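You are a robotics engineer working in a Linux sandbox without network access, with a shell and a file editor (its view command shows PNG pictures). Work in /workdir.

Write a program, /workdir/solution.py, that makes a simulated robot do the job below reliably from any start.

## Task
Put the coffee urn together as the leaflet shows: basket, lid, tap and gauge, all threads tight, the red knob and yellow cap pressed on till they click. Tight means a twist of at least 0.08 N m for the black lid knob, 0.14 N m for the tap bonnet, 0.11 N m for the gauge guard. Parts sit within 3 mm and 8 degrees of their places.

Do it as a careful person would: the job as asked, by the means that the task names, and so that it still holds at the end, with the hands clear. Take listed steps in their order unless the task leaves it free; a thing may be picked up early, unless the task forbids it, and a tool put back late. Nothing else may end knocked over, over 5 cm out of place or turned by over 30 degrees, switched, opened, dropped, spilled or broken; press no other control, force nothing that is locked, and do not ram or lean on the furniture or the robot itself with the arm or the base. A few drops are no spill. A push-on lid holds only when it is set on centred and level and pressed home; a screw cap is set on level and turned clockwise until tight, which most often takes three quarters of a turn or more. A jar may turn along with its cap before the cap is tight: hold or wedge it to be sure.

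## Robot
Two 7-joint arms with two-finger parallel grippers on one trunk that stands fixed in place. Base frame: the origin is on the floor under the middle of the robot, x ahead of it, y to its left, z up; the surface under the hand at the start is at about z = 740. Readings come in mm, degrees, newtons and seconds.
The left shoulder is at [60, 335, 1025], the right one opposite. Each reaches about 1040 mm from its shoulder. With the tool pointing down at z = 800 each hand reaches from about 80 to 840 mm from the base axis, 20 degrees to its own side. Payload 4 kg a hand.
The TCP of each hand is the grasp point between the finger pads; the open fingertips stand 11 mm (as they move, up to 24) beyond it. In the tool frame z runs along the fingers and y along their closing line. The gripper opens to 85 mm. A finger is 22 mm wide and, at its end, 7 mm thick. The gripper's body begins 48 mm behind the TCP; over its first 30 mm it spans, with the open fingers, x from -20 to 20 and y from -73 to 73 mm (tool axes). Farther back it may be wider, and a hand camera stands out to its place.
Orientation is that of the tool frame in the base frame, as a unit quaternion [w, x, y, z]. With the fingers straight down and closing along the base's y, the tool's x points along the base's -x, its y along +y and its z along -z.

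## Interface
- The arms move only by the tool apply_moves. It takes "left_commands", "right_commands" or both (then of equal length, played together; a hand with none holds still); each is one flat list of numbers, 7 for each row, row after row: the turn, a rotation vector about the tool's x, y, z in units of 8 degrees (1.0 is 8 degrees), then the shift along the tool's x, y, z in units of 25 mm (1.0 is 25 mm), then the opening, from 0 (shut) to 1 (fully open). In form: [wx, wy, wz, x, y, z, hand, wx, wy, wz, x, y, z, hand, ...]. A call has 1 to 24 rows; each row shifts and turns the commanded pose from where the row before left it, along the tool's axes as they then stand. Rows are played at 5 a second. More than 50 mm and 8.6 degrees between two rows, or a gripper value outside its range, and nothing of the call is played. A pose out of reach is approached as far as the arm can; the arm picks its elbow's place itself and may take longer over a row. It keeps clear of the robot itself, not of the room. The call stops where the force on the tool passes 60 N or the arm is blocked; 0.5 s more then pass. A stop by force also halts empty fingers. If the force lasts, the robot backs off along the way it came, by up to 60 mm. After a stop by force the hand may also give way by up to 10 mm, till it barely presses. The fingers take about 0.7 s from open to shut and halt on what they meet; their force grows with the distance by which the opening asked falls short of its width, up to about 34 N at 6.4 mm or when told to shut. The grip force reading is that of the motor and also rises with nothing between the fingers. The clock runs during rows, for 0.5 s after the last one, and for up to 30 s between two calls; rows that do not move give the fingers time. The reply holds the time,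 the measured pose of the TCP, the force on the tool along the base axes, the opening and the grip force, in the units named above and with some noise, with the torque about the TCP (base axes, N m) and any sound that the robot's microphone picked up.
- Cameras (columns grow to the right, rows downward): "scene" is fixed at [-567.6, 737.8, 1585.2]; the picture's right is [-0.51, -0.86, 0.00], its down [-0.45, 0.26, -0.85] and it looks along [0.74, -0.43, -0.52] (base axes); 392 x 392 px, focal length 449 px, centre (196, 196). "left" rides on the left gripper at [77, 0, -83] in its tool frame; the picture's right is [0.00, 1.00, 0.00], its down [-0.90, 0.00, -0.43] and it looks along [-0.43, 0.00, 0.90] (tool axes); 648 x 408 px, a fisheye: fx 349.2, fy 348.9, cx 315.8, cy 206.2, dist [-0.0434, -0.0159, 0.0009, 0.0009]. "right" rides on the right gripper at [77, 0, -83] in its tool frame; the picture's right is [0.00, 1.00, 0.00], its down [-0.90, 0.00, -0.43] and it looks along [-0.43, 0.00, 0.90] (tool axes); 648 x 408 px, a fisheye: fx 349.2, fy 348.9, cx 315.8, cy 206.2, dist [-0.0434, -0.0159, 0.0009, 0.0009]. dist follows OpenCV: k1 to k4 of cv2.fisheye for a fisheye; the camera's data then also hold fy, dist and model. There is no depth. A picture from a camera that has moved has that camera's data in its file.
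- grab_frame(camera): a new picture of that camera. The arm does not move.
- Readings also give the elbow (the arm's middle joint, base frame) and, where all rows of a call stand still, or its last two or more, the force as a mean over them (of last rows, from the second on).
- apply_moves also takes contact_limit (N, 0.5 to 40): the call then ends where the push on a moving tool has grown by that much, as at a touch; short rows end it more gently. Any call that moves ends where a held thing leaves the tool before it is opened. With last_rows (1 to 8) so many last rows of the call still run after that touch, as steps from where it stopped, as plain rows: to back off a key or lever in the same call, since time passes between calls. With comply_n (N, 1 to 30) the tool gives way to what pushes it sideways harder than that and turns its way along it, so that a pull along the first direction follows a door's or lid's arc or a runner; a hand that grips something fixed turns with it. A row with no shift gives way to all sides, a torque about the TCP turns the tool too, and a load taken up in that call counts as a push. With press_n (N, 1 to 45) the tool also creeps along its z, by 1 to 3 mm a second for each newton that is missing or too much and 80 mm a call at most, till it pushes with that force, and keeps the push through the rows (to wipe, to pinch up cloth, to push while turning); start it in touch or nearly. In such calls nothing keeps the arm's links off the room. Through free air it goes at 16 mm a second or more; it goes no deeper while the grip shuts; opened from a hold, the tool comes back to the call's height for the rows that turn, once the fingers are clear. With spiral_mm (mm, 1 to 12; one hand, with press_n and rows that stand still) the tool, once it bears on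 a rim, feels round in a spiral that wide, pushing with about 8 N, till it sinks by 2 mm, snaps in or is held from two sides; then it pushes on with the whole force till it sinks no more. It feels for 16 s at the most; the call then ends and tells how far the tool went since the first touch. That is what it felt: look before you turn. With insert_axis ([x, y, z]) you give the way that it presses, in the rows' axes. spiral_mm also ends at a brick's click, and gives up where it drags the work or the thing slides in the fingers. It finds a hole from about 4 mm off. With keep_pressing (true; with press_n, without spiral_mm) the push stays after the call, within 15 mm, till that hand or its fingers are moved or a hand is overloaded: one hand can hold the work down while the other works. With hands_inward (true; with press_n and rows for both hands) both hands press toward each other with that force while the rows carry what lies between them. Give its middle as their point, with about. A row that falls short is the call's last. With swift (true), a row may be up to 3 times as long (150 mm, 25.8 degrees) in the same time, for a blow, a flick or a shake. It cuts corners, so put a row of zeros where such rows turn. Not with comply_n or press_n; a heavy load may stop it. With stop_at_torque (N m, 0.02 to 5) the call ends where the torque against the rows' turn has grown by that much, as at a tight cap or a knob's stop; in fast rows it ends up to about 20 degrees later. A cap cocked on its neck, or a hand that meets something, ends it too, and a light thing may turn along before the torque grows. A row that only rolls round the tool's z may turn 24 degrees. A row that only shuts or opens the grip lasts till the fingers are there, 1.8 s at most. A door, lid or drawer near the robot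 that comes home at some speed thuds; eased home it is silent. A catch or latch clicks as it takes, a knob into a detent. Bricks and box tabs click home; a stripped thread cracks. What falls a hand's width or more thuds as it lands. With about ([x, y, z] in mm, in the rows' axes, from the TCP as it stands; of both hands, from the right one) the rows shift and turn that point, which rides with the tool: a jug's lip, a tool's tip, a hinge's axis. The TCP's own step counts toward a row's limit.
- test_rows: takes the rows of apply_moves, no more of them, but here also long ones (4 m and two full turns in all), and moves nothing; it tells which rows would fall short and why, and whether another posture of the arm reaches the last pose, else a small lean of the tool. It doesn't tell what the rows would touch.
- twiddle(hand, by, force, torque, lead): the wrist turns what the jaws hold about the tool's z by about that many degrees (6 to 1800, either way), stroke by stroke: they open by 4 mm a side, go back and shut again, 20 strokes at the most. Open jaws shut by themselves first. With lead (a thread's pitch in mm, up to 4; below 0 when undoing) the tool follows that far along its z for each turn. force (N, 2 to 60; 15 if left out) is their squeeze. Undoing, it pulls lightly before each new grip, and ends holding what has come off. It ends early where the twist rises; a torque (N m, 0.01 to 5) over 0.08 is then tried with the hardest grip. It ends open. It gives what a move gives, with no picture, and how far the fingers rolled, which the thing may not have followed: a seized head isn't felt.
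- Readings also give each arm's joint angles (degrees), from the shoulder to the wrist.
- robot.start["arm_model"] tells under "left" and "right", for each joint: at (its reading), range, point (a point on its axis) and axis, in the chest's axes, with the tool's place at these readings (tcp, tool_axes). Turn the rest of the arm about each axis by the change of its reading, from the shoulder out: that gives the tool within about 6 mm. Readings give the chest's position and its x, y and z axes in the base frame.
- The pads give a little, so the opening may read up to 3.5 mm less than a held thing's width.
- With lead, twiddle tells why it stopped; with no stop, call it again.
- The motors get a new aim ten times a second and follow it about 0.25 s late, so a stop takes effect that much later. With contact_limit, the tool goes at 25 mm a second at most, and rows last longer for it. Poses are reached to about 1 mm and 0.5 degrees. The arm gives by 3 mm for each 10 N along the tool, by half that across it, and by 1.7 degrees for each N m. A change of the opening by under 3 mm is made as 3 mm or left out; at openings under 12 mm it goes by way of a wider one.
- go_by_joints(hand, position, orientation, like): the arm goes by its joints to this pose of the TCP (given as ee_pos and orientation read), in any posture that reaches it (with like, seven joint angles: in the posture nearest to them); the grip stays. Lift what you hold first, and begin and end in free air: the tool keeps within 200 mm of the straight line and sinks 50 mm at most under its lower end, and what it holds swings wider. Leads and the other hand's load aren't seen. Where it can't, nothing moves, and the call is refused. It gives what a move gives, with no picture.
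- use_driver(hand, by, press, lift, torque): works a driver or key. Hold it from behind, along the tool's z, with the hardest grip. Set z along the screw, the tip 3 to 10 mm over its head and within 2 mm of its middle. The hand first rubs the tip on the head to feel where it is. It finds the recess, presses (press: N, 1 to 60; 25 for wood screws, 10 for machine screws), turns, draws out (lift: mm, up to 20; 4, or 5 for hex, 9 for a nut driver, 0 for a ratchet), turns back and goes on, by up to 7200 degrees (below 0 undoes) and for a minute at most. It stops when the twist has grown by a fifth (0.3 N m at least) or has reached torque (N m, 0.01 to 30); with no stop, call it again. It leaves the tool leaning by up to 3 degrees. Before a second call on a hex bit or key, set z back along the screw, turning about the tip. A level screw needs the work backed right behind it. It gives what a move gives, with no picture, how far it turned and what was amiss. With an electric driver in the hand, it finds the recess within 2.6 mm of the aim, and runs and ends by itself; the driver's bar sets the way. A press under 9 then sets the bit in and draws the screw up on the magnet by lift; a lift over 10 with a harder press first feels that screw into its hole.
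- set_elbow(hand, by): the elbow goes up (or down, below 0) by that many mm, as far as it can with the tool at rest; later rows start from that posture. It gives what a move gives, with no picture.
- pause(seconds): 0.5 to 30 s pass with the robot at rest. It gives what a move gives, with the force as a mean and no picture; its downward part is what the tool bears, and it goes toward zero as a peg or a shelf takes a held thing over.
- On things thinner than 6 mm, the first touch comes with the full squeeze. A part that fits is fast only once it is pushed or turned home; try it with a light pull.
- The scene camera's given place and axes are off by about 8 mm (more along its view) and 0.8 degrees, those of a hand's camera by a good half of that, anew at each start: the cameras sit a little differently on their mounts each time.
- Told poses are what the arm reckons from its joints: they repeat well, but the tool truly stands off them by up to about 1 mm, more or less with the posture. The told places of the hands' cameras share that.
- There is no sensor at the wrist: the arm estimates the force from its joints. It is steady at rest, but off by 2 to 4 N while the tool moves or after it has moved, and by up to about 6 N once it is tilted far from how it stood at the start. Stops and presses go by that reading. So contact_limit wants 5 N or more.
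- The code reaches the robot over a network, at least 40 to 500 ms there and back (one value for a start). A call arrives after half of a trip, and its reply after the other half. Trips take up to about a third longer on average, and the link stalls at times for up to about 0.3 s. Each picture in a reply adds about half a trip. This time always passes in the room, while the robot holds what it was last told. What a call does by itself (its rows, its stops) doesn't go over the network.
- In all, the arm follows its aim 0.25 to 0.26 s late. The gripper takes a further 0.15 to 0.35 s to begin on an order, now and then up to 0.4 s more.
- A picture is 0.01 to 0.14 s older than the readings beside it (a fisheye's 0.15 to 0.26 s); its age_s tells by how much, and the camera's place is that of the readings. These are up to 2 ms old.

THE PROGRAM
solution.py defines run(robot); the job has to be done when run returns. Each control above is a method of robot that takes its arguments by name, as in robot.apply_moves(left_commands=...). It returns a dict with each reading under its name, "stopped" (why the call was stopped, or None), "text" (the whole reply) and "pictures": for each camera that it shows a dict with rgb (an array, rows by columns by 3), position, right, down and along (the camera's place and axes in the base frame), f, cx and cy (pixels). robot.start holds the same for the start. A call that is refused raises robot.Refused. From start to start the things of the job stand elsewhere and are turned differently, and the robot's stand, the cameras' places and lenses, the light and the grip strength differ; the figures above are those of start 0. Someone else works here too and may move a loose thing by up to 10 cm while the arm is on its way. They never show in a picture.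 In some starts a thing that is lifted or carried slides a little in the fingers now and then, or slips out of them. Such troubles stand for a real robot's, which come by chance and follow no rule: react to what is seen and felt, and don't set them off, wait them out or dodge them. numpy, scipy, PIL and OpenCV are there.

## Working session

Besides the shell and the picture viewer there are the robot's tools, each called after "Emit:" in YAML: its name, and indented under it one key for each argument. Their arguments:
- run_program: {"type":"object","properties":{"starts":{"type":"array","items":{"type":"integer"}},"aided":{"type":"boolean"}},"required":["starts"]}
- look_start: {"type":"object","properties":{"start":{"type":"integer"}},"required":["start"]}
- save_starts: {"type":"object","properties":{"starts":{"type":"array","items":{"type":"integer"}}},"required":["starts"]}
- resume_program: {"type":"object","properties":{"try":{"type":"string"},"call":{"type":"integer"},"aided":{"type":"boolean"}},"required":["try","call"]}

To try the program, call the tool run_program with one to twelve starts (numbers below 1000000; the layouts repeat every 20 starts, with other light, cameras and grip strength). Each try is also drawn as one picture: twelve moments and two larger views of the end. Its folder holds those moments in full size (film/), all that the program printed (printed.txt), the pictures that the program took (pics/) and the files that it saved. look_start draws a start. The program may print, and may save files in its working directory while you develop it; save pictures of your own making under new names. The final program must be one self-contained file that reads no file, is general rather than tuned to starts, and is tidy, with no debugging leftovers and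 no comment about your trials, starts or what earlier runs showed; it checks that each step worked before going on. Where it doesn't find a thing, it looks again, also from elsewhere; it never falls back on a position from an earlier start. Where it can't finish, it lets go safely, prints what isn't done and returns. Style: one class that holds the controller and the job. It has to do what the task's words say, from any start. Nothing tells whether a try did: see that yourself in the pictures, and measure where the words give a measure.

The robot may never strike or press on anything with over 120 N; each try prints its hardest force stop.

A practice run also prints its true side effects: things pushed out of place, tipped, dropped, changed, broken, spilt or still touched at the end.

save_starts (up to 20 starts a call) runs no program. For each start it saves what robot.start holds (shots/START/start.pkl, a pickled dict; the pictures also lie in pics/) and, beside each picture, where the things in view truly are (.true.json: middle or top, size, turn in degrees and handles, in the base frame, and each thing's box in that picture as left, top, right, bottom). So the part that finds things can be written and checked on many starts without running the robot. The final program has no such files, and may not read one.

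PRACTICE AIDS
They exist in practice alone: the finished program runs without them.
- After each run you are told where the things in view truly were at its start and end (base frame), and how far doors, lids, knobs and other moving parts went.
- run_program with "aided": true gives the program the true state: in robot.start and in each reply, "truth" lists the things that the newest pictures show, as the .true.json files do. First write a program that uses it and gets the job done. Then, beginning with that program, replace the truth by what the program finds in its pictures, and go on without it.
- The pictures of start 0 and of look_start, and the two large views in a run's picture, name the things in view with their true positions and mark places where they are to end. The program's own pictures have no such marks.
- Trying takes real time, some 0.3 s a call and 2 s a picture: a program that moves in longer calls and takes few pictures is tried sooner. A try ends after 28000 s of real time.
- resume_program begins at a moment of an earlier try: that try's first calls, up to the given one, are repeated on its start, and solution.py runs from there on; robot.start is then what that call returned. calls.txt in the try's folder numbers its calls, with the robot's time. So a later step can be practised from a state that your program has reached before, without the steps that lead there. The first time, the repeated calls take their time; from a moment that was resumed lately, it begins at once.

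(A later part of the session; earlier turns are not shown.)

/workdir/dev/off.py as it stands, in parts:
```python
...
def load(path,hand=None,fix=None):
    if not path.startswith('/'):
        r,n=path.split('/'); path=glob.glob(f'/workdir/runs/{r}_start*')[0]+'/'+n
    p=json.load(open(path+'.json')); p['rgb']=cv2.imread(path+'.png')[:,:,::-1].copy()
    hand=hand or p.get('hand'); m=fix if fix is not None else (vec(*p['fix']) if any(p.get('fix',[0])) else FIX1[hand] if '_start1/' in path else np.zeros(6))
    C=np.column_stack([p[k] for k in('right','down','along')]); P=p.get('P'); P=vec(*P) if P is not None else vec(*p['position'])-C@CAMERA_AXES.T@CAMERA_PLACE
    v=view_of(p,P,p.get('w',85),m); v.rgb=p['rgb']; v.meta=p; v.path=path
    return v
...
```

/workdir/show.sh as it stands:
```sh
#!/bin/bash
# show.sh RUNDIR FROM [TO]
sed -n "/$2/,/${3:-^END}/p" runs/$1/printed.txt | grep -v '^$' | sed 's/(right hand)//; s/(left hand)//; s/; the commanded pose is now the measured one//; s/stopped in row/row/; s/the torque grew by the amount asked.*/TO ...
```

```bash
cd /workdir && ls runs | tail -30; W=200 ./show.sh 032_start81 '^== urn lid' '^END' | head -90
```

```text
026_start36
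027_start40
027_start43
027_start46
027_start49
027_start50
027_start55
028_start43
029_start43
030_start60
030_start61
030_start64
030_start66
030_start69
030_start70
030_start75
030_start76
031_start66
032_start81
032_start82
032_start84
032_start85
032_start87
032_start89
032_start91
032_start92
032_start93
032_start95
032_start97
032_start98
== urn lid t=459 call 251
 aim urn lid urn's rim 0.78 [497.21 -47.26 952. ] [ 1.45 1.17 212. ]
 confirm [0.72]
 found 0.73 [649.49 321.79 766.5 ] [0. 0. 1.] true [650.0, 322.0, 766.0] z[745.0, 788.0]
 grips [0, 1, 6, 110]
 hover urn lid [649.59 322.04 745. ] 0.77 [0.1 0.25 0. ] 0.0 0.0
 down [-0.49 0.86 0.05] t=476.4 l [649.1 322.9 792.8] hd 0.1 F [ 1.7 -0.5 2.5] Tz 0.0 w 40.4 0.1 
 shut t=479.1 l [649.1 322.9 793.2] hd 0.1 F [ 0.5 -1. 2.6] Tz -0.04 w 23.6 40.8 
 lifted t=480.6 l [649.4 322.6 817.6] hd 0.1 F [ 0.6 1.1 -2.5] Tz -0.05 w 23.6 41.4 
 held [ 0.39 0. 47.8 ] 23.6
 STOP row 6 : the held thing left the tool 482.3 w 0.0 36.0
urn lid: the left arm was stopped on its way (row 6 : the held thing left the tool); trying again
 seat urn lid 0.24 0.26 [ 0.65 5.94 206. ] False
 seat urn lid 0.3 0.26 [ 2.25 -7.68 206. ] False
 SEATED urn lid [650.0, 321.0, 766.0] z[745.0, 788.0] want 946
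 seat urn lid 0.29 0.26 [ 1.97 -7.82 206. ] True
 SEATED urn lid [650.0, 321.0, 766.0] z[745.0, 788.0] want 946
== black lid knob t=500 call 278
 confirm [0.67, -0.05]
 found 0.72 [ 555.7 -457.91 759. ] [0. 0. 1.] true [556.0, -458.0, 759.0] z[745.0, 773.0]
 grips [17, 19, 114, 183]
 hover black lid knob [ 556.07 -457.79 745. ] 0.44 [0.38 0.13 0. ] -30.0 0.0
 down [ 0.53 -0.21 0.12] t=511.7 r [ 556.6 -458. 780.1] hd -29.9 F [ 1. 0.6 -0.2] Tz 0.18 w 50.0 0.1 
 shut t=514.6 r [ 556.6 -458. 780.2] hd -29.9 F [1.2 0.7 0.2] Tz 0.18 w 33.6 40.7 
 lifted t=516.2 r [ 555.9 -457.8 804. ] hd -30.0 F [-0.2 0.6 -1. ] Tz 0.07 w 33.6 40.9 
 held [-0.63 0. 35.1 ] 33.6
 grip black lid knob 0.26 0.26 [-0. 0. 1.] 0.0
 aim black lid knob urn lid 0.21 [490.8 -46.01 946. ] [ -6.41 1.26 206. ]
 grip black lid knob 0.22 0.22 [0. 0. 0.] 0.0
 aim black lid knob urn lid 0.22 [497.59 -54.87 946. ] [ 0.38 -7.6 206. ]
black lid knob: the urn lid is not where it was; trying again
 rim [491.98 -55.33 946. ] 0.26
 sides -59.0 [(np.float64(0.02), np.float64(-67.0)), (np.float64(0.00), np.float64(123.5))]
 rim [489.49 -52.52 946. ] 0.28
 sides -6.0 [(np.float64(0.06), np.float64(-9.0)), (np.float64(0.00), np.float64(171.5))]
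 rim [489.92 -50.17 946. ] 0.33
 sides -11.0 [(np.float64(0.03), np.float64(-11.0)), (np.float64(-0.00), np.float64(161.0))]
 rim [499.49 -40.74 946. ] 0.23
 sides -55.0 [(np.float64(-0.01), np.float64(-62.5)), (np.float64(0.00), np.float64(131.5))]
 rim [496.46 -39.21 946. ] 0.32
 ELBOW raised left 582.6
 sides -53.0 [(np.float64(-0.00), np.float64(-61.0)), (np.float64(-0.00), np.float64(122.5))]
 rim [482.04 -31.66 946. ] 0.25
 sides -122.0 [(np.float64(0.00), np.float64(-114.5)), (np.float64(0.00), np.float64(60.0))]
UNFINISHED the urn is not to be found
Stopped: the urn is not to be found. Not fitted: black lid knob, seat cup, tap stem, narrow tap spring, tap bonnet, red tap knob, gauge seal, gauge tube, gauge guard, gauge cap.
 TRUE INHAND black lid knob [ 0.08 -0.19 0.42] tilt 12 t 601.2
 grip black lid knob 0.41 0.41 [-0. 0. 1.] 0.0
 set down 0.0 [ 640.36 -263.29 745. ] [ 0. -0. 1.] -59.99999999999999 -0.11
END t 625.5 fitted 6
```

```bash
cd /workdir && W=220 ./show.sh 032_start92 '^== gauge guard' '^END' | head -110
```

```text
== gauge guard t=968 call 565
 confirm [0.33]
 found 0.37 [ 535.31 -382.85 757.85] [ 0.88 0.47 -0.03] true [534.0, -381.0, 757.0] tilt 92 z[735.0, 780.0]
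 grips [265, 1, 12, 1]
 hover gauge guard [ 476.97 -414.17 760.13] 0.42 [-0.67 -0.35 0. ] 28.23422429254859 0
 down [-0.21 -0.43 -0.52] t=982.3 r [ 534.2 -383.2 769.9] hd 28.2 F [0.3 0.6 0.7] Tz -0.02 w 36.8 0.0 
 shut t=984.8 r [ 534.2 -383.2 770.2] hd 28.2 F [-0.3 0.3 1.7] Tz -0.05 w 19.5 35.6 
 lifted t=986.0 r [ 534.4 -382.7 793.9] hd 28.4 F [-1.2 1.3 -1.6] Tz -0.1 w 19.5 35.4 
 held [-65.05 0. 9.86] 19.5
 TRUE INHAND gauge guard [-0.11 -0.46 0.94] tilt 80 t 989.2
 grip gauge guard 0.58 0.42 [ 0.36 0. -2.26] -1.999999999942692
 set down 37.67357 [ 692.11 -350.62 760.11] [ 0. 1. -0.03] 90.0 0
 confirm [0.57, 0.21]
 found 0.62 [ 693.96 -284.74 752.85] [-0. 1. -0.03] true [694.0, -284.0, 752.0] tilt 92 z[731.0, 774.0]
 grips [20, 3, 8, 3]
 hover gauge guard [ 693.83 -350.46 755.13] 0.63 [-0.34 -0.25 0. ] -89.81955536280383 -55.0
 STOP row 1 : the arm was blocked (forearm on something outside) 1025.7 w 0.0 37.1
 down [13.14 2.25 45.37] t=1028.0 r [ 706.2 -245.9 809.6] hd -94.6 F [ 2.5 1.3 -1.1] Tz -0.37 w 37.1 0.1 row 7 : the arm was blocked (forearm on something outside); the commanded pose is now t 
gauge guard: something is in the fingers' way at the gauge guard; trying again
 confirm [0.5]
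 found 0.57 [ 694.09 -284.33 752.85] [-0. 1. -0.03] true [694.0, -284.0, 752.0] tilt 92 z[731.0, 774.0]
 grips [35, 18, 23, 18]
 hover gauge guard [ 693.89 -351.35 755.13] 0.61 [-0.35 -1.55 0. ] -89.86232326525818 0
 down [-0.27 0.89 0.08] t=1053.2 r [ 693.5 -285. 765.5] hd -89.7 F [0.1 0.7 1. ] Tz -0.11 w 36.5 0.1 
 shut t=1055.6 r [ 693.6 -285. 765.6] hd -89.7 F [0.2 0.8 1. ] Tz -0.11 w 19.2 35.6 
 lifted t=1057.1 r [ 694. -284.7 789.4] hd -89.7 F [-0.6 -0.1 -0.7] Tz -0.12 w 19.2 35.8 
 held [66.35 -0. 10.37] 19.2
 TRUE INHAND gauge guard [-1.07 -1.07 -0.15] tilt 104 t 1061.7
 grip gauge guard 0.47 0.47 [0. 0. 0.] 0.0
 set down 38.519173 [ 691.43 -351.45 760.13] [-0. 1. -0.03] -90.0 0
 confirm [0.56]
 found 0.59 [ 692.42 -284.21 752.85] [ 0. 1. -0.03] true [692.0, -284.0, 752.0] tilt 92 z[730.0, 774.0]
 grips [20, 3, 8, 3]
 hover gauge guard [ 692.07 -349.63 755.13] 0.62 [-0.21 0.04 0. ] -90.11 -55.0
 STOP row 1 : the arm was blocked (forearm on something outside) 1098.7 w 0.0 37.1
 down [13.17 1.01 47.17] t=1100.7 r [ 705. -246.3 811.4] hd -95.2 F [ 3.3 1. -1.8] Tz -0.71 w 37.1 0.1 row 7 : the arm was blocked (forearm on something outside); the commanded pose is now t 
gauge guard: something is in the fingers' way at the gauge guard; trying again
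 confirm [0.5]
 found 0.57 [ 692.42 -284.33 752.85] [ 0. 1. -0.03] true [692.0, -284.0, 752.0] tilt 92 z[730.0, 774.0]
 grips [35, 18, 23, 18]
 hover gauge guard [ 692.61 -348.93 755.13] 0.57 [0.23 0.86 0. ] 89.95936222880673 0
 down [-0.02 -0.03 0.78] t=1125.1 r [ 692.2 -283.5 766.2] hd 90.0 F [ 0.2 0.7 -1.4] Tz -0.16 w 36.5 0.0 
 shut t=1127.5 r [ 692.3 -283.4 766.5] hd 90.0 F [ 0.3 0.7 -1. ] Tz -0.17 w 19.2 36.1 
 lifted t=1129.0 r [ 692.5 -283.4 791.5] hd 90.0 F [ 0.4 -0.5 -2. ] Tz -0.04 w 19.2 35.6 
 held [-65.46 0. 10.88] 19.2
 TRUE INHAND gauge guard [-0.44 -0.59 0.35] tilt 80 t 1133.6
 grip gauge guard 0.55 0.55 [0. 0. 0.] 0.0
 set down 37.818295 [ 692. -350.8 760.17] [ 0. 1. -0.04] 90.0 0
 confirm [0.54]
 found 0.55 [ 692.35 -285.88 752.85] [ 0.01 1. -0.03] true [692.0, -285.0, 752.0] tilt 92 z[730.0, 775.0]
 grips [20, 3, 8, 3]
 hover gauge guard [ 691.51 -351.44 755.13] 0.66 [-0.47 -0.1 0. ] -90.31 -55.0
 STOP row 1 : the arm was blocked (forearm on something outside) 1169.4 w 0.0 37.1
 down [ 4.61 -3.97 22.37] t=1171.4 r [ 696.9 -253.1 786.6] hd -92.5 F [ 1.6 0.9 -2.1] Tz -0.34 w 37.1 0.0 row 7 : the arm was blocked (forearm on something outside); the commanded pose is now t 
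gauge guard: something is in the fingers' way at the gauge guard; trying again
 confirm [0.49]
 found 0.58 [ 692.33 -286.18 752.85] [ 0.01 1. -0.03] true [692.0, -285.0, 752.0] tilt 92 z[730.0, 775.0]
 grips [35, 18, 23, 18]
 hover gauge guard [ 691.59 -350.61 755.13] 0.56 [-0.36 1.03 0. ] 89.66466909689974 0
 down [ 0.39 -0.05 0.08] t=1197.5 r [ 692.3 -285.2 765.5] hd 89.6 F [-0.5 -0.7 -0.6] Tz -0.16 w 36.5 0.0 
 shut t=1200.0 r [ 692.3 -285. 765.4] hd 89.6 F [-0.4 -0.6 -0.6] Tz -0.16 w 19.2 36.1 
 lifted t=1201.4 r [ 692.4 -285.2 789.4] hd 89.6 F [-0.1 0.5 -2.3] Tz -0.22 w 19.2 35.9 
 held [-65.4 -0. 10.46] 19.2
 TRUE INHAND gauge guard [-1.45 -0.62 0.18] tilt 81 t 1206.0
 grip gauge guard 0.56 0.56 [0. 0. 0.] 0.0
 set down 37.438747 [ 692.28 -350.21 760.11] [ 0. 1. -0.03] 90.0 0
 confirm [0.52, -0.05]
 found 0.56 [ 693.16 -285.94 752.85] [ 0.01 1. -0.03] true [693.0, -285.0, 752.0] tilt 92 z[730.0, 775.0]
 grips [19, 3, 8, 3]
 hover gauge guard [ 693.05 -351.43 755.13] 0.64 [ 0.38 -0.03 0. ] -90.42 -55.0
 STOP row 1 : the arm was blocked (forearm on something outside) 1241.8 w 0.0 37.1
 down [10.74 -2.49 43.27] t=1244.0 r [ 703.7 -251.6 807.5] hd -94.3 F [ 2.7 0.9 -2.2] Tz -0.51 w 37.1 0.1 row 8 : the arm was blocked (forearm on something outside); the commanded pose is now t 
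gauge guard: something is in the fingers' way at the gauge guard; trying again
 TRUE MOVED gauge tube [ 522. -115. 883.] -> [544.0, -183.0, 755.0] tilt 94 z[742.0, 768.0] t 1255.2
 confirm [0.49]
 found 0.56 [ 693.02 -285.62 752.85] [ 0.01 1. -0.03] true [693.0, -285.0, 752.0] tilt 92 z[730.0, 775.0]
 grips [34, 18, 23, 18]
 hover gauge guard [ 692.66 -350.7 755.13] 0.56 [-0.01 0.38 0. ] 89.69693308126773 0
 down [ 0.55 0.04 -0.22] t=1267.7 r [ 693.2 -285.2 765.2] hd 89.8 F [-1.5 0.4 0.4] Tz -0.12 w 36.0 0.0 
 shut t=1269.9 r [ 693.2 -285.1 765.4] hd 89.9 F [-1.4 0.5 1.2] Tz -0.12 w 19.2 36.0 
 lifted t=1271.1 r [ 692.8 -285.8 789. ] hd 89.8 F [ 1. 1.6 -1.3] Tz -0.11 w 19.2 36.0 
 held [-65.49 -0. 10.16] 19.2
 TRUE INHAND gauge guard [-1.23 -0.34 0.97] tilt 80 t 1276.8
 grip gauge guard 0.57 0.57 [0. 0. 0.] 0.0
 set down 35.676053847044294 [ 695.13 -348.11 760.11] [ 0. 1. -0.03] 90.0 0
 confirm [0.55, -0.04]
 found 0.57 [ 696.86 -283.13 752.85] [-0. 1. -0.03] true [697.0, -283.0, 752.0] tilt 92 z[731.0, 774.0]
 grips [99, 3, 8, 3]
 hover gauge guard [ 696.73 -350.25 755.13] 0.61 [-0.27 -1.67 0. ] -89.87118379396406 0
 down [ 0.04 -0.51 0.78] t=1315.1 r [ 696.6 -285.3 766.2] hd -89.8 F [ 0. -0.1 0. ] Tz -0.24 w 37.1 0.0 
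 shut t=1317.6 r [ 696.7 -285.3 766.3] hd -89.8 F [0.1 0. 0.1] Tz -0.22 w 19.2 35.9 
 lifted t=1319.0 r [ 697. -285. 791.1] hd -89.8 F [-0.9 1.4 -2.7] Tz -0.09 w 19.2 35.5 
 held [64.95 0. 11.07] 19.2
 TRUE INHAND gauge guard [-1.49 -0.51 0.01] tilt 104 t 1323.6
 grip gauge guard 0.49 0.49 [0. 0. 0.] 0.0
 set down 36.58793227725869 [ 693.19 -350.78 760.13] [-0. 1. -0.03] -90.0 0
 confirm [0.54]
 found 0.57 [ 695.43 -284.39 752.85] [-0.01 1. -0.03] true [695.0, -284.0, 752.0] tilt 92 z[731.0, 774.0]
 grips [19, 3, 8, 3]
 hover gauge guard [ 695.92 -349.93 755.13] 0.60 [ 0.06 -0.08 0. ] -89.62885065989076 -55.0
 STOP row 1 : the arm was blocked (forearm on something outside) 1359.6 w 0.0 37.1
 down [12.84 -1.08 44.57] t=1361.8 r [ 707.6 -248.7 808.8] hd -93.9 F [ 2.3 1. -1.6] Tz -0.46 w 37.1 0.1 row 7 : the arm was blocked (forearm on something outside); the commanded pose is now t 
gauge guard: something is in the fingers' way at the gauge guard; trying again
 confirm [0.5]
 found 0.57 [ 695.38 -284.44 752.85] [-0.01 1. -0.03] true [695.0, -284.0, 752.0] tilt 92 z[731.0, 774.0]
 grips [35, 18, 23, 18]
 hover gauge guard [ 695.69 -351.64 755.13] 0.57 [-0.35 -1.75 0. ] -89.41339748784883 0
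 down [ 0.48 0.08 -0.22] t=1387.0 r [ 695.6 -286.1 765.2] hd -89.4 F [0.9 0.8 0.7] Tz -0.06 w 36.5 0.1 
 shut t=1389.3 r [ 695.6 -286.1 765.4] hd -89.4 F [1. 0.7 1.2] Tz -0.05 w 19.2 35.8 
 lifted t=1390.5 r [ 694.8 -285.9 789.6] hd -89.4 F [ 0.6 1.6 -0.8] Tz -0.17 w 19.2 35.6 
```

```bash
cd /workdir && ls runs/032_start92 | grep -i 'spot' | head; ls runs/032_start95 | grep -i -E 'spot|narrow' | head -50; W=200 ./show.sh 032_start95 '^== narrow' '^END' | head -120
```

```text
125_spot_gauge_guard.json
125_spot_gauge_guard.png
132_spot_gauge_guard.json
132_spot_gauge_guard.png
139_spot_gauge_guard.json
139_spot_gauge_guard.png
146_spot_gauge_guard.json
146_spot_gauge_guard.png
153_spot_gauge_guard.json
153_spot_gauge_guard.png
095_find_narrow_tap_spring.json
095_find_narrow_tap_spring.png
096_find_narrow_tap_spring.json
096_find_narrow_tap_spring.png
097_hover_narrow_tap_spring.json
097_hover_narrow_tap_spring.png
098_spot_narrow_tap_spring.json
098_spot_narrow_tap_spring.png
099_find_narrow_tap_spring.json
099_find_narrow_tap_spring.png
100_find_narrow_tap_spring.json
100_find_narrow_tap_spring.png
109_hover_narrow_tap_spring.json
109_hover_narrow_tap_spring.png
110_find_narrow_tap_spring.json
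110_find_narrow_tap_spring.png
111_find_narrow_tap_spring.json
111_find_narrow_tap_spring.png
142_hover_narrow_tap_spring.json
142_hover_narrow_tap_spring.png
143_find_narrow_tap_spring.json
143_find_narrow_tap_spring.png
144_find_narrow_tap_spring.json
144_find_narrow_tap_spring.png
167_hover_narrow_tap_spring.json
167_hover_narrow_tap_spring.png
168_spot_narrow_tap_spring.json
168_spot_narrow_tap_spring.png
169_find_narrow_tap_spring.json
169_find_narrow_tap_spring.png
170_find_narrow_tap_spring.json
170_find_narrow_tap_spring.png
195_hover_narrow_tap_spring.json
195_hover_narrow_tap_spring.png
196_spot_narrow_tap_spring.json
196_spot_narrow_tap_spring.png
197_find_narrow_tap_spring.json
197_find_narrow_tap_spring.png
198_find_narrow_tap_spring.json
198_find_narrow_tap_spring.png
221_hover_narrow_tap_spring.json
221_hover_narrow_tap_spring.png
222_spot_narrow_tap_spring.json
222_spot_narrow_tap_spring.png
223_find_narrow_tap_spring.json
223_find_narrow_tap_spring.png
224_find_narrow_tap_spring.json
224_find_narrow_tap_spring.png
247_hover_narrow_tap_spring.json
247_hover_narrow_tap_spring.png
== narrow tap spring t=632 call 370
 confirm [0.43]
 found 0.45 [ 557.29 -458.65 746.8 ] [-0.04 1. 0. ] true [557.0, -459.0, 746.0] tilt 90 z[737.0, 755.0]
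 grips [183, 569, 3, 10, 3]
 hover narrow tap spring [ 557.71 -469.35 746.8 ] 0.62 [ 0.05 -0.96 0. ] -87.80961441905241 0
 down [ 0.05 -0.9 -0.49] t=646.5 r [ 557.6 -460.5 765.1] hd -87.9 F [0.5 0.1 1.7] Tz 0.05 w 30.0 0.0 
 shut t=648.6 r [ 557.7 -460.4 765.4] hd -87.9 F [0.7 0.1 1.7] Tz 0.05 w 12.5 19.0 
 lifted t=649.8 r [ 557.7 -460.2 789.6] hd -87.9 F [ 0.4 -1.6 -0.1] Tz 0.03 w 12.5 18.7 
 held [ 8.87 0. 18.29] 12.5
 TRUE INHAND narrow tap spring [ 0.37 -0.19 0.87] tilt 78 t 654.4
 grip narrow tap spring 0.27 0.32 [ 4. 0. -0.01] 0.0
 set down 16.435034 [ 692.42 -292.35 751.83] [-0. 1. -0.] -90.0 0
 confirm [-0.05, 0.24, -0.1]
 survey red tap knob [0.62, 0.0, 0.0, 0.0]
 survey gauge cap [0.62, 0.02, 0.01, 0.01]
 survey gauge seal [0.68, 0.03, 0.02, 0.01]
 survey tap bonnet [0.76, 0.34, 0.1, 0.05]
 survey gauge tube [0.37, 0.27, 0.12, 0.1]
 survey gauge guard [0.42, 0.21, 0.2, 0.18]
 survey narrow tap spring [0.34, 0.15, 0.12, 0.11]
 confirm [0.33, -0.06, -0.13]
 found 0.29 [ 692.36 -282.64 751.8 ] [ 0. -1. 0.] true [693.0, -283.0, 751.0] tilt 90 z[742.0, 760.0]
 grips [168, 15, 4, 17, 3]
 STOP row 2 : the arm was blocked (forearm on something outside) 734.8 w 38.0 30.0
 hover narrow tap spring [ 692.04 -292.45 751.8 ] 0.43 [-0.35 -0.06 0. ] 270.21 -55.0
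 down [ 8.29 2.43 50.87] t=737.3 r [ 700.5 -262.6 820.2] hd -92.6 F [-0.1 1.1 -1.4] Tz 0.29 w 30.0 0.0 row 4 : the arm was blocked (forearm on something outside); the commanded pose is now t 
narrow tap spring: something is in the fingers' way at the narrow tap spring; trying again
 confirm [-0.06, 0.16, -0.12]
 survey red tap knob [0.61, 0.0, 0.0, 0.0]
 survey gauge cap [0.63, 0.02, 0.01, 0.0]
 survey gauge seal [0.69, 0.02, 0.02, 0.02]
 survey tap bonnet [0.77, 0.34, 0.11, 0.06]
 survey gauge tube [0.35, 0.25, 0.1, 0.09]
 survey gauge guard [0.43, 0.25, 0.22, 0.17]
 survey narrow tap spring [0.37, 0.22, 0.16, 0.12]
 confirm [0.31, -0.08, -0.09]
 confirm [-0.0, 0.18, 0.12]
 confirm [-0.06, -0.02, -0.04]
 confirm [-0.18, -0.02, -0.08]
 confirm [0.21, 0.05]
 survey red tap knob [0.63, 0.0, 0.0, 0.0]
 survey gauge cap [0.62, 0.01, 0.01, 0.0]
 survey gauge seal [0.67, 0.09, 0.03, 0.02]
 survey tap bonnet [0.79, 0.28, 0.1, 0.07]
 survey gauge tube [0.37, 0.21, 0.17, 0.13]
 survey gauge guard [0.48, 0.26, 0.22, 0.19]
 survey narrow tap spring [0.37, 0.31, 0.22, 0.12]
 confirm [-0.06, 0.21, -0.13]
 confirm [-0.05, -0.09, -0.09]
 confirm [0.01, 0.21, 0.13]
 confirm [0.28, 0.07]
 found 0.23 [842.33 148.93 749.75] [0. 0. 1.] true [693.0, -283.0, 751.0] tilt 90 z[742.0, 760.0]
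 grips [690, 435, 188, 10]
 hover narrow tap spring [847.53 149.69 740. ] 0.06 [5.2 0.76 0. ] 45.0 -45
narrow tap spring: the narrow tap spring is no longer where it was seen; trying again
 confirm [0.19, 0.07]
 survey red tap knob [0.62, 0.0, 0.0, 0.0]
 survey gauge cap [0.64, 0.02, 0.01, 0.0]
 survey gauge seal [0.69, 0.02, 0.02, 0.01]
 survey tap bonnet [0.77, 0.36, 0.1, 0.06]
 survey gauge tube [0.35, 0.24, 0.09, 0.09]
 survey gauge guard [0.42, 0.27, 0.21, 0.16]
 survey narrow tap spring [0.35, 0.16, 0.12, 0.12]
 confirm [-0.06, 0.3, -0.13]
 confirm [-0.09, -0.04, -0.03]
 confirm [-0.05, 0.11, 0.11]
 confirm [-0.05, -0.02, -0.09]
 survey red tap knob [0.62, 0.0, 0.0, 0.0]
 survey gauge cap [0.61, 0.02, 0.01, 0.0]
 survey gauge seal [0.66, 0.09, 0.08, 0.04]
 survey tap bonnet [0.8, 0.29, 0.12, 0.09]
 survey gauge tube [0.38, 0.2, 0.13, 0.1]
 survey gauge guard [0.48, 0.24, 0.22, 0.17]
 survey narrow tap spring [0.35, 0.29, 0.16, 0.12]
 confirm [-0.06, 0.28, -0.12]
 found 0.23 [ 692.79 -283.04 751.8 ] [-0.08 -1. 0. ] true [693.0, -283.0, 751.0] tilt 90 z[742.0, 760.0]
 grips [172, 129, 5, 17, 3]
 hover narrow tap spring [ 691.57 -272.8 751.8 ] 0.33 [-1.97 0.52 0. ] 85.5843394375389 0
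 down [-0.14 0.81 -0.29] t=1060.6 r [ 690.6 -281.7 770.3] hd 85.6 F [0.3 0. 1.2] Tz 0.18 w 29.2 0.0 
 shut t=1063.0 r [ 690.7 -281.8 770.7] hd 85.6 F [-0.7 -0.5 1.2] Tz 0.17 w 12.5 19.1 
 lifted t=1064.4 r [ 690.6 -282.1 794.7] hd 85.6 F [0.4 1. 0.9] Tz 0.01 w 12.5 18.8 
 held [ 9. 0. 18.47] 12.5
 ELBOW raised right 1067.1
 TRUE INHAND narrow tap spring [ 0.41 -0.04 0.34] tilt 102 t 1071.7
 grip narrow tap spring 0.33 0.33 [0. 0. 0.] 0.0
 set down 14.361142 [ 690.68 -293.11 751.86] [-0. 1. -0.] -90.0 0
 confirm [-0.05, 0.25, -0.01]
 survey red tap knob [0.61, 0.0, 0.0, 0.0]
 survey gauge cap [0.63, 0.02, 0.01, 0.01]
 survey gauge seal [0.69, 0.02, 0.02, 0.02]
 survey tap bonnet [0.75, 0.33, 0.11, 0.05]
 survey gauge tube [0.34, 0.26, 0.11, 0.1]
 survey gauge guard [0.43, 0.21, 0.16, 0.13]
 survey narrow tap spring [0.35, 0.16, 0.14, 0.12]
 confirm [-0.07, 0.23, -0.06]
 confirm [0.03, 0.18, 0.12]
 confirm [-0.1, -0.06, -0.07]
 confirm [-0.05, 0.17, -0.05]
 confirm [0.19, -0.01]
 survey red tap knob [0.63, 0.0, 0.0, 0.0]
 survey gauge cap [0.61, 0.02, 0.01, 0.0]
 survey gauge seal [0.65, 0.09, 0.02, 0.01]
 survey tap bonnet [0.77, 0.27, 0.12, 0.09]
 survey gauge tube [0.39, 0.21, 0.2, 0.16]
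 survey gauge guard [0.48, 0.22, 0.22, 0.15]
 survey narrow tap spring [0.37, 0.28, 0.25, 0.13]
 confirm [-0.03, 0.27, -0.07]
 found 0.25 [ 689.75 -282.73 751.8 ] [0.08 1. 0. ] true [690.0, -283.0, 751.0] tilt 90 z[742.0, 760.0]
 grips [111, 173, 6, 15, 3]
 hover narrow tap spring [ 687.34 -291.47 751.8 ] 0.32 [-1.59 0.97 0. ] 85.18908270493804 0
 down [-0.1 0.31 0.31] t=1237.8 r [ 688.5 -281.5 770.9] hd 85.2 F [0.3 0.7 1.5] Tz 0.09 w 29.5 0.0 
 shut t=1240.3 r [ 688.6 -281.5 771.2] hd 85.2 F [0.2 0.6 1.5] Tz 0.09 w 12.5 18.7 
 lifted t=1241.7 r [ 688.8 -281.5 795.5] hd 85.2 F [-0.2 -0.4 0.8] Tz 0.19 w 12.5 18.3 
 held [-10.11 -0. 19.06] 12.5
 TRUE INHAND narrow tap spring [-0.81 0.4 0.81] tilt 78 t 1246.3
 grip narrow tap spring 0.29 0.29 [-1. 0. -0.] 0.0
 set down 11.585347 [ 691.24 -292.22 751.88] [ 0. 1. -0.] 90.0 0
 confirm [-0.06, 0.26, 0.03]
 survey red tap knob [0.6, 0.0, 0.0, 0.0]
 survey gauge cap [0.6, 0.02, 0.01, 0.01]
```

```bash
cd /workdir && W=200 ./show.sh 032_start95 '^== narrow' '^END' | grep -v -E 'survey|confirm' | sed -n 42,90p; grep -h -E 'set down|hover.*-55' runs/03[012]*/printed.txt | cut -c1-140 | sort | uniq | head -0; for d in runs/030* runs/031* runs/032*; do echo $d; grep -E 'set down|hover.*-55' $d/printed.txt | sed 's/  */ /g; s/\(\.[0-9][0-9]\)[0-9]\{3,\}/\1/g' | head -4 | cut -c1-120; done
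```

```text
 set down 11.585347 [ 691.24 -292.22 751.88] [ 0. 1. -0.] 90.0 0
 found 0.28 [ 691.67 -281.83 751.8 ] [0.06 1. 0. ] true [692.0, -283.0, 751.0] tilt 90 z[742.0, 760.0]
 grips [100, 169, 3, 16, 3]
 hover narrow tap spring [ 692.16 -292.12 751.8 ] 0.24 [ 1.07 -0.55 0. ] 86.6487603926652 0
 down [-0.09 -0.53 -0.19] t=1397.3 r [ 691.9 -282.9 770.4] hd 86.5 F [-1.6 -0.8 1.6] Tz 0.07 w 30.0 0.1 
 shut t=1399.7 r [ 691.8 -282.8 770.7] hd 86.5 F [-1.6 -0.8 1.9] Tz 0.08 w 12.8 18.4 
 lifted t=1401.0 r [ 691.8 -282.9 795.2] hd 86.5 F [-1.5 1.1 0.5] Tz -0.02 w 12.8 18.6 
 held [-9.16 0. 18.61] 12.8
 ELBOW raised right 1402.9
 TRUE INHAND narrow tap spring [ 0.14 -0.26 0.84] tilt 78 t 1408.5
 grip narrow tap spring 0.31 0.31 [0. 0. 0.] 0.0
 set down 14.297093 [ 694.45 -292.57 751.8 ] [0. 1. 0.] 90.0 0
 found 0.24 [ 693.29 -283.08 751.8 ] [-0.02 1. 0. ] true [694.0, -283.0, 751.0] tilt 90 z[742.0, 760.0]
 grips [15, 167, 5, 18, 3]
 hover narrow tap spring [ 694.98 -292.42 751.8 ] 0.37 [1.51 0.41 0. ] -88.94422194477374 -55.0
 down [ 7.88 5.3 46.87] t=1562.0 r [ 702.4 -259.7 816.2] hd -91.7 F [-1.1 0. 1.1] Tz 0.43 w 30.0 0.0 row 3 : the arm was blocked (forearm on something outside); the commanded pose is now t 
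narrow tap spring: something is in the fingers' way at the narrow tap spring; trying again
 STOP row 2 : the arm was blocked (hand on something outside) 1728.8 w 38.0 85.2
 found 0.26 [ 694.09 -282.87 751.8 ] [0.08 1. 0. ] true [694.0, -283.0, 751.0] tilt 90 z[742.0, 760.0]
 grips [134, 171, 20, 33, 18]
 hover narrow tap spring [ 694.22 -292.48 751.8 ] 0.24 [0.9 0.11 0. ] 85.47560344037721 0
 down [ 0. 1.13 -0.09] t=1804.0 r [ 694.3 -281.6 770.5] hd 85.5 F [-1.7 2. 1.5] Tz 0.23 w 29.2 0.1 
 shut t=1806.6 r [ 694.2 -281.5 770.9] hd 85.5 F [-1.2 1.4 1.2] Tz 0.23 w 12.5 19.0 
 lifted t=1807.8 r [ 695.1 -281.4 795.2] hd 85.5 F [-0.6 -0.1 -1.8] Tz 0.16 w 12.5 18.2 
 held [-10.93 0. 18.65] 12.5
 ELBOW raised right 1810.1
 TRUE INHAND narrow tap spring [0.07 0.12 0.27] tilt 78 t 1814.7
 grip narrow tap spring 0.28 0.28 [0. 0. 0.] 0.0
 set down 11.5667305 [ 690.92 -290.66 751.88] [ 0. 1. -0.] 90.0 0
 STOP row 2 : the arm was blocked (hand on something outside) 1915.3 w 38.0 85.2
 found 0.27 [ 690.6 -279.71 751.8 ] [0.01 1. 0. ] true [691.0, -280.0, 751.0] tilt 90 z[742.0, 760.0]
 grips [14, 164, 3, 15, 3]
 STOP row 2 : the arm was blocked (forearm on something outside) 2040.4 w 38.0 29.5
 hover narrow tap spring [ 691.11 -289.6 751.8 ] 0.52 [ 0.6 -0.14 0. ] -90.48 -55.0
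 down [ 7.34 8. 60.87] t=2042.6 r [ 699.2 -254.2 830.2] hd -92.9 F [-0.5 1.5 0.9] Tz 0.44 w 29.5 0.0 row 3 : the arm was blocked (forearm on something outside); the commanded pose is now t 
narrow tap spring: something is in the fingers' way at the narrow tap spring; trying again
 found 0.27 [ 690.98 -280.16 751.8 ] [0.05 1. 0. ] true [691.0, -280.0, 751.0] tilt 90 z[742.0, 760.0]
 grips [30, 166, 18, 30, 18]
 hover narrow tap spring [ 691.85 -289.58 751.8 ] 0.38 [1.33 0.31 0. ] -92.64406658609796 -55.0
 down [ 3.1 -2.81 4.67] t=2246.1 r [ 696.3 -265. 774. ] hd -93.3 F [1.9 1.7 2.1] Tz 0.18 w 29.5 0.1 
narrow tap spring: something is in the fingers' way at the narrow tap spring; trying again
 STOP row 2 : the arm was blocked (forearm on something outside) 2247.8 w 38.0 43.5
 STOP row 2 : the arm was blocked (hand on something outside) 2422.2 w 38.0 84.8
 ELBOW raised right 2437.2
 found 0.30 [ 691.03 -279.34 751.8 ] [-0.11 -0.99 0. ] true [691.0, -280.0, 751.0] tilt 90 z[742.0, 760.0]
 grips [166, 167, 3, 14, 3]
 hover narrow tap spring [ 691.72 -270.23 751.8 ] 0.27 [-0.38 -0.58 0. ] 83.68916445844971 0
 down [-0.6 0.58 -0.29] t=2484.7 r [ 691. -279.4 770.3] hd 83.7 F [ 0. -0.5 0.6] Tz 0.15 w 29.2 0.1 
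 shut t=2487.2 r [ 691.1 -279.3 770.6] hd 83.7 F [-0.1 -0.7 0.6] Tz 0.15 w 12.8 18.8 
runs/030_start60
 set down 38.81 [ 697.41 -354.89 760.05] [ 0. 1. -0.03] 90.0 0
 hover gauge guard [ 699. -351.09 763.54] 0.74 [0.01 4.16 0. ] -90.00 -55.0
 set down 0.0 [ 591.11 -107.38 745. ] [-0. 0. 1.] -90.0 36.95
runs/030_start61
runs/030_start64
runs/030_start66
 set down 0.0 [ 540.35 -264.09 745. ] [-0. 0. 1.] -59.99 -5.88
runs/030_start69
 set down 37.04 [722.59 -36.65 760.04] [ 0. -1. -0.03] -90.0 0
 hover gauge guard [727.49 -37.35 763.02] 0.52 [ 1.22 -6.36 0. ] 89.85 -55.0
 hover gauge guard [727.12 -38.92 764.77] 0.70 [ 1.06 -8.03 0. ] 89.80 -55.0
 set down 30.04 [727.35 3.37 760.17] [-0. -1. -0.04] 90.0 -20
runs/030_start70
 set down 0.0 [ 699.89 -264.99 745.05] [-0. 0. 1.] -59.99 -15
runs/030_start75
runs/030_start76
 set down 0.50 [ 695.37 -230.45 745.03] [-0. 0. 1.] -29.99 -30
runs/031_start66
runs/032_start81
 set down 0.0 [ 640.36 -263.29 745. ] [ 0. -0. 1.] -59.99 -0.11
runs/032_start82
 set down 39.01 [718.7 -18.91 760.16] [ 0. -1. -0.04] -90.0 0
 hover gauge guard [718.67 -17.11 755.13] 0.55 [-0.44 1.96 0. ] 90.49 -55.0
 set down 0.0 [ 619.37 -205.68 745. ] [-0. 0. 1.] -119.99 36.80
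runs/032_start84
 set down 32.73 [712.79 -49.92 760.07] [-0. -1. -0.03] 90.0 0
 hover gauge guard [717.03 -49.56 755.13] 0.61 [-0.16 -0.99 0. ] 89.59 -55.0
 set down 0.0 [ 542.12 -329.82 745. ] [-0. 0. 1.] 90.0 37.20
runs/032_start85
 set down 32.22 [729.3 -99.77 760.14] [-0. -1. -0.04] 90.0 0
 hover gauge guard [ 729.59 -100.3 755.13] 0.65 [ 0.72 -1.04 0. ] 90.16 -55.0
 set down 0.0 [ 624.53 -301.06 745. ] [-0. 0. 1.] -119.99 36.80
runs/032_start87
 set down 37.71 [710.99 -4.45 760.33] [-0. -1. -0.04] 90.0 0
 hover gauge guard [711.83 -3.59 755.13] 0.64 [0.11 1.48 0. ] 90.20 -55.0
 set down 0.0 [ 593.67 -158.78 745. ] [-0. -0. 1.] -119.99 36.84
runs/032_start89
 set down 44.25 [716.21 -41.04 760.14] [ 0. -1. -0.04] -90.0 0
 hover gauge guard [711.99 -41.8 755.13] 0.64 [-0.09 0.37 0. ] 91.04 -55.0
 set down 0.0 [ 639.47 -263.84 745. ] [-0. -0. 1.] -119.99 36.91
runs/032_start91
 set down 49.06 [ 715.29 -534.66 760.13] [ 0. 1. -0.03] 90.0 0
 hover gauge guard [ 715.92 -534. 755.13] 0.70 [0.7 0.27 0. ] -89.86 -55.0
 set down 0.0 [ 649.49 -143. 745. ] [-0. -0. 1.] -119.99 37.34
runs/032_start92
 set down 37.67 [ 692.11 -350.62 760.11] [ 0. 1. -0.03] 90.0 0
 hover gauge guard [ 693.83 -350.46 755.13] 0.63 [-0.34 -0.25 0. ] -89.81 -55.0
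 set down 38.51 [ 691.43 -351.45 760.13] [-0. 1. -0.03] -90.0 0
 hover gauge guard [ 692.07 -349.63 755.13] 0.62 [-0.21 0.04 0. ] -90.11 -55.0
runs/032_start93
 set down 31.41 [ 719.81 -103.57 760.1 ] [-0. -1. -0.03] 90.0 0
 hover gauge guard [ 717. -104.9 755.13] 0.64 [-0.54 0.22 0. ] 90.70 -55.0
 set down 0.0 [ 573.44 -257.5 745. ] [-0. 0. 1.] -119.99 37.27
runs/032_start95
 set down 16.43 [ 692.42 -292.35 751.83] [-0. 1. -0.] -90.0 0
 hover narrow tap spring [ 692.04 -292.45 751.8 ] 0.43 [-0.35 -0.06 0. ] 270.21 -55.0
 set down 14.36 [ 690.68 -293.11 751.86] [-0. 1. -0.] -90.0 0
 set down 11.58 [ 691.24 -292.22 751.88] [ 0. 1. -0.] 90.0 0
runs/032_start97
 set down 37.37 [720.47 -75.71 760.16] [ 0. -1. -0.04] -90.0 0
 hover gauge guard [718.78 -75.25 755.13] 0.65 [-0.29 0.77 0. ] 90.22 -55.0
 set down 0.00 [ 490.52 -285.15 745. ] [0. 0. 1.] -119.99 36.91
runs/032_start98
 set down 0.0 [ 650.66 -199.29 745.01] [ 0. -0. 1.] -59.99 -15
 set down 0.0 [ 650.13 -197.41 745. ] [-0. 0. 1.] -59.99 0.11
 set down 0.0 [ 650.09 -196.59 745. ] [ 0. -0. 1.] -59.99 -0.11
 set down 0.0 [ 649.71 -198.59 745. ] [0. 0. 1.] -59.99 -0.34
```

```bash
cd /workdir && cat dev/off.py dev/lay.py; python3 - <<'E'
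import pickle
s=pickle.load(open('shots/0/start.pkl','rb'))
m=s['arm_model']
for j in m['right']['joints'] if 'joints' in m['right'] else [m['right']]: print(j)
E
```

```text
import sys, json, glob, os, time
sys.path.insert(0,'/workdir')
from sol import *
import sol
np.set_printoptions(precision=2,suppress=True,linewidth=170)
FIX1={'right':vec(1.95,-6.28,-7.2,.32,-.12,.14),'left':vec(-4.65,2.94,9.06,.24,.22,.34)}
def load(path,hand=None,fix=None):
    if not path.startswith('/'):
        r,n=path.split('/'); path=glob.glob(f'/workdir/runs/{r}_start*')[0]+'/'+n
    p=json.load(open(path+'.json')); p['rgb']=cv2.imread(path+'.png')[:,:,::-1].copy()
    hand=hand or p.get('hand'); m=fix if fix is not None else (vec(*p['fix']) if any(p.get('fix',[0])) else FIX1[hand] if '_start1/' in path else np.zeros(6))
    C=np.column_stack([p[k] for k in('right','down','along')]); P=p.get('P'); P=vec(*P) if P is not None else vec(*p['position'])-C@CAMERA_AXES.T@CAMERA_PLACE
    v=view_of(p,P,p.get('w',85),m); v.rgb=p['rgb']; v.meta=p; v.path=path
    return v
def over(v,items,size=440,pad=10,text=None,dots=True):
    """items: (shape, foot, axis[, colour])"""
    P=[(project(v,it[1]+edges_of(it[0],it[1],it[2],v.eye)[0]),it[3] if len(it)>3 else (255,0,255)) for it in items]
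    a=np.concatenate([p for p,_ in P]); a=np.clip(a,[-20,-20],[668,428]); m=(a.max(0)+a.min(0))/2; half=(a.max(0)-a.min(0)).max()/2+pad; sc=size/2/half
    M=np.array([[-sc,0,sc*m[0]+size/2],[0,-sc,sc*m[1]+size/2]])
    im=cv2.warpAffine(v.rgb,M,(size,size),flags=cv2.INTER_CUBIC)
    if dots:
        for p,c in P:
            for q in p@M[:,:2].T+M[:,2]: cv2.circle(im,(int(q[0]*16),int(q[1]*16)),16,c,-1,cv2.LINE_AA,4)
    cv2.putText(im,text or items[0][0].name,(3,14),0,.45,(255,255,0),1,cv2.LINE_AA)
    return im
def sheet(ims,cols,out='/workdir/tmp/a.png'):
    h=max(i.shape[0] for i in ims);w=max(i.shape[1] for i in ims); W=np.zeros((h*((len(ims)+cols-1)//cols),w*cols,3),np.uint8)
    for k,i in enumerate(ims): W[k//cols*h:k//cols*h+i.shape[0],k%cols*w:k%cols*w+i.shape[1]]=i
    cv2.imwrite(out,W[:,:,::-1])
def runviews(run,pat='*',fix=True):
    d=glob.glob(f'/workdir/runs/{run}_start*')[0] if '_' not in run else '/workdir/runs/'+run
    M={}
    for f in sorted(glob.glob(d+'/[0-9]*.json')):
        p=json.load(open(f))
        if any(p['fix']): M[p['hand']]=vec(*p['fix'])
    out=[]
    for f in sorted(glob.glob(d+f'/{pat}.json')):
        out.append(load(f[:-5],fix=M.get(json.load(open(f))['hand'],np.zeros(6)) if fix else np.zeros(6)))
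    return out
def rect(v,z,x0,x1,y0,y1,s=2):
    X,Y=np.meshgrid(np.arange(x1,x0,-1/s),np.arange(y1,y0,-1/s),indexing='ij')
    p=project(v,np.stack([X,Y,z+0*X],-1)).astype(np.float32)
    return cv2.remap(v.rgb,p,None,cv2.INTER_LINEAR)
from off import *
def lay(s):
    T={}
    for f in glob.glob(f'/workdir/shots/{s}/pics/*.true.json'):
        t=json.load(open(f))
        for x in (t if isinstance(t,list) else t['things']): T[x['name']]=x
    return T
if __name__=='__main__':
  for s in range(20):
    T=lay(s); c=lambda n: '%4d,%4d'%tuple(T[n]['centre'][:2]) if n in T else '    -    '
    u=T['coffee urn body']; a=vec(*u['centre'])-35*toward(u['yaw']-90)
    g=T.get('gauge guard'); 
    print('%2d urn %3d,%4d tap %4d'%(s,a[0],a[1],wrap(u['yaw']-90)),'cup',c('seat cup'),'bask',c('coffee basket'),'pump',c('pump tube'),'lid',c('urn lid'),'filt',c('mesh filter'),'knob',c('black lid knob'),'seal',c('gauge seal'),'ns',c('narrow tap spring'),'guard',c('gauge guard'),g and (int(g['yaw']),g['tilt'],int(g['foot_top_z'][0])))
  e=lambda h,p,hd,pt=0: UrnAssembly.ease(UrnAssembly,h,p,facing(hd,pt)) if 0 else (lambda s,b,r:min(726-s,s-275,2*(112-b),2*(b-12),150-abs(r)))(*UrnAssembly.posture(h,p,facing(hd,pt)))
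  for x,y in[(470,110),(505,110),(470,-100),(505,-100)]:
    U=vec(x,y,0)
    for d in(150,-20,-35):
        t=U+133*toward(d); g=U+116*toward(d-47)
        print(x,y,d,'tap',[int(e('right',t+UP*z,d+k)) for z in(860,960) for k in(-45,45)],'gauge',[int(e('right',g+UP*z,d-47+k)) for z in(850,1095) for k in(-30,30)],'top',int(e('right',U+UP*1040,30)),int(e('left',U+UP*1110,-30)))
{'at': [-17.46, 18.03, -55.68, 81.09, 14.84, 88.51, 142.77], 'range': [[-175.0, 175.0], [-126.0, 126.0], [-175.0, 175.0], [2.0, 145.0], [-175.0, 175.0], [-117.0, 117.0], [-175.0, 175.0]], 'point': [[60.0, -330.0, -128.4], [58.4, -335.1, 0.0], [118.6, -360.7, 200.1], [177.0, -375.3, 401.7], [339.2, -244.3, 398.1], [423.3, -180.1, 395.5], [423.4, -179.9, 228.0]], 'axis': [[0.0, 0.0, 1.0], [0.3, 0.954, 0.0], [-0.2952, 0.0928, -0.9509], [-0.58, 0.7735, 0.2556], [-0.7958, -0.6051, 0.0251], [-0.6053, 0.796, -0.0005], [-0.0009, -0.0001, 1.0]], 'slides': [False, False, False, False, False, False, False], 'tcp': [423.5, -179.9, 86.0], 'tool_axes': [[-1.0, -0.0003, -0.0009], [-0.0003, 1.0, 0.0001], [0.0009, 0.0001, -1.0]]}
```

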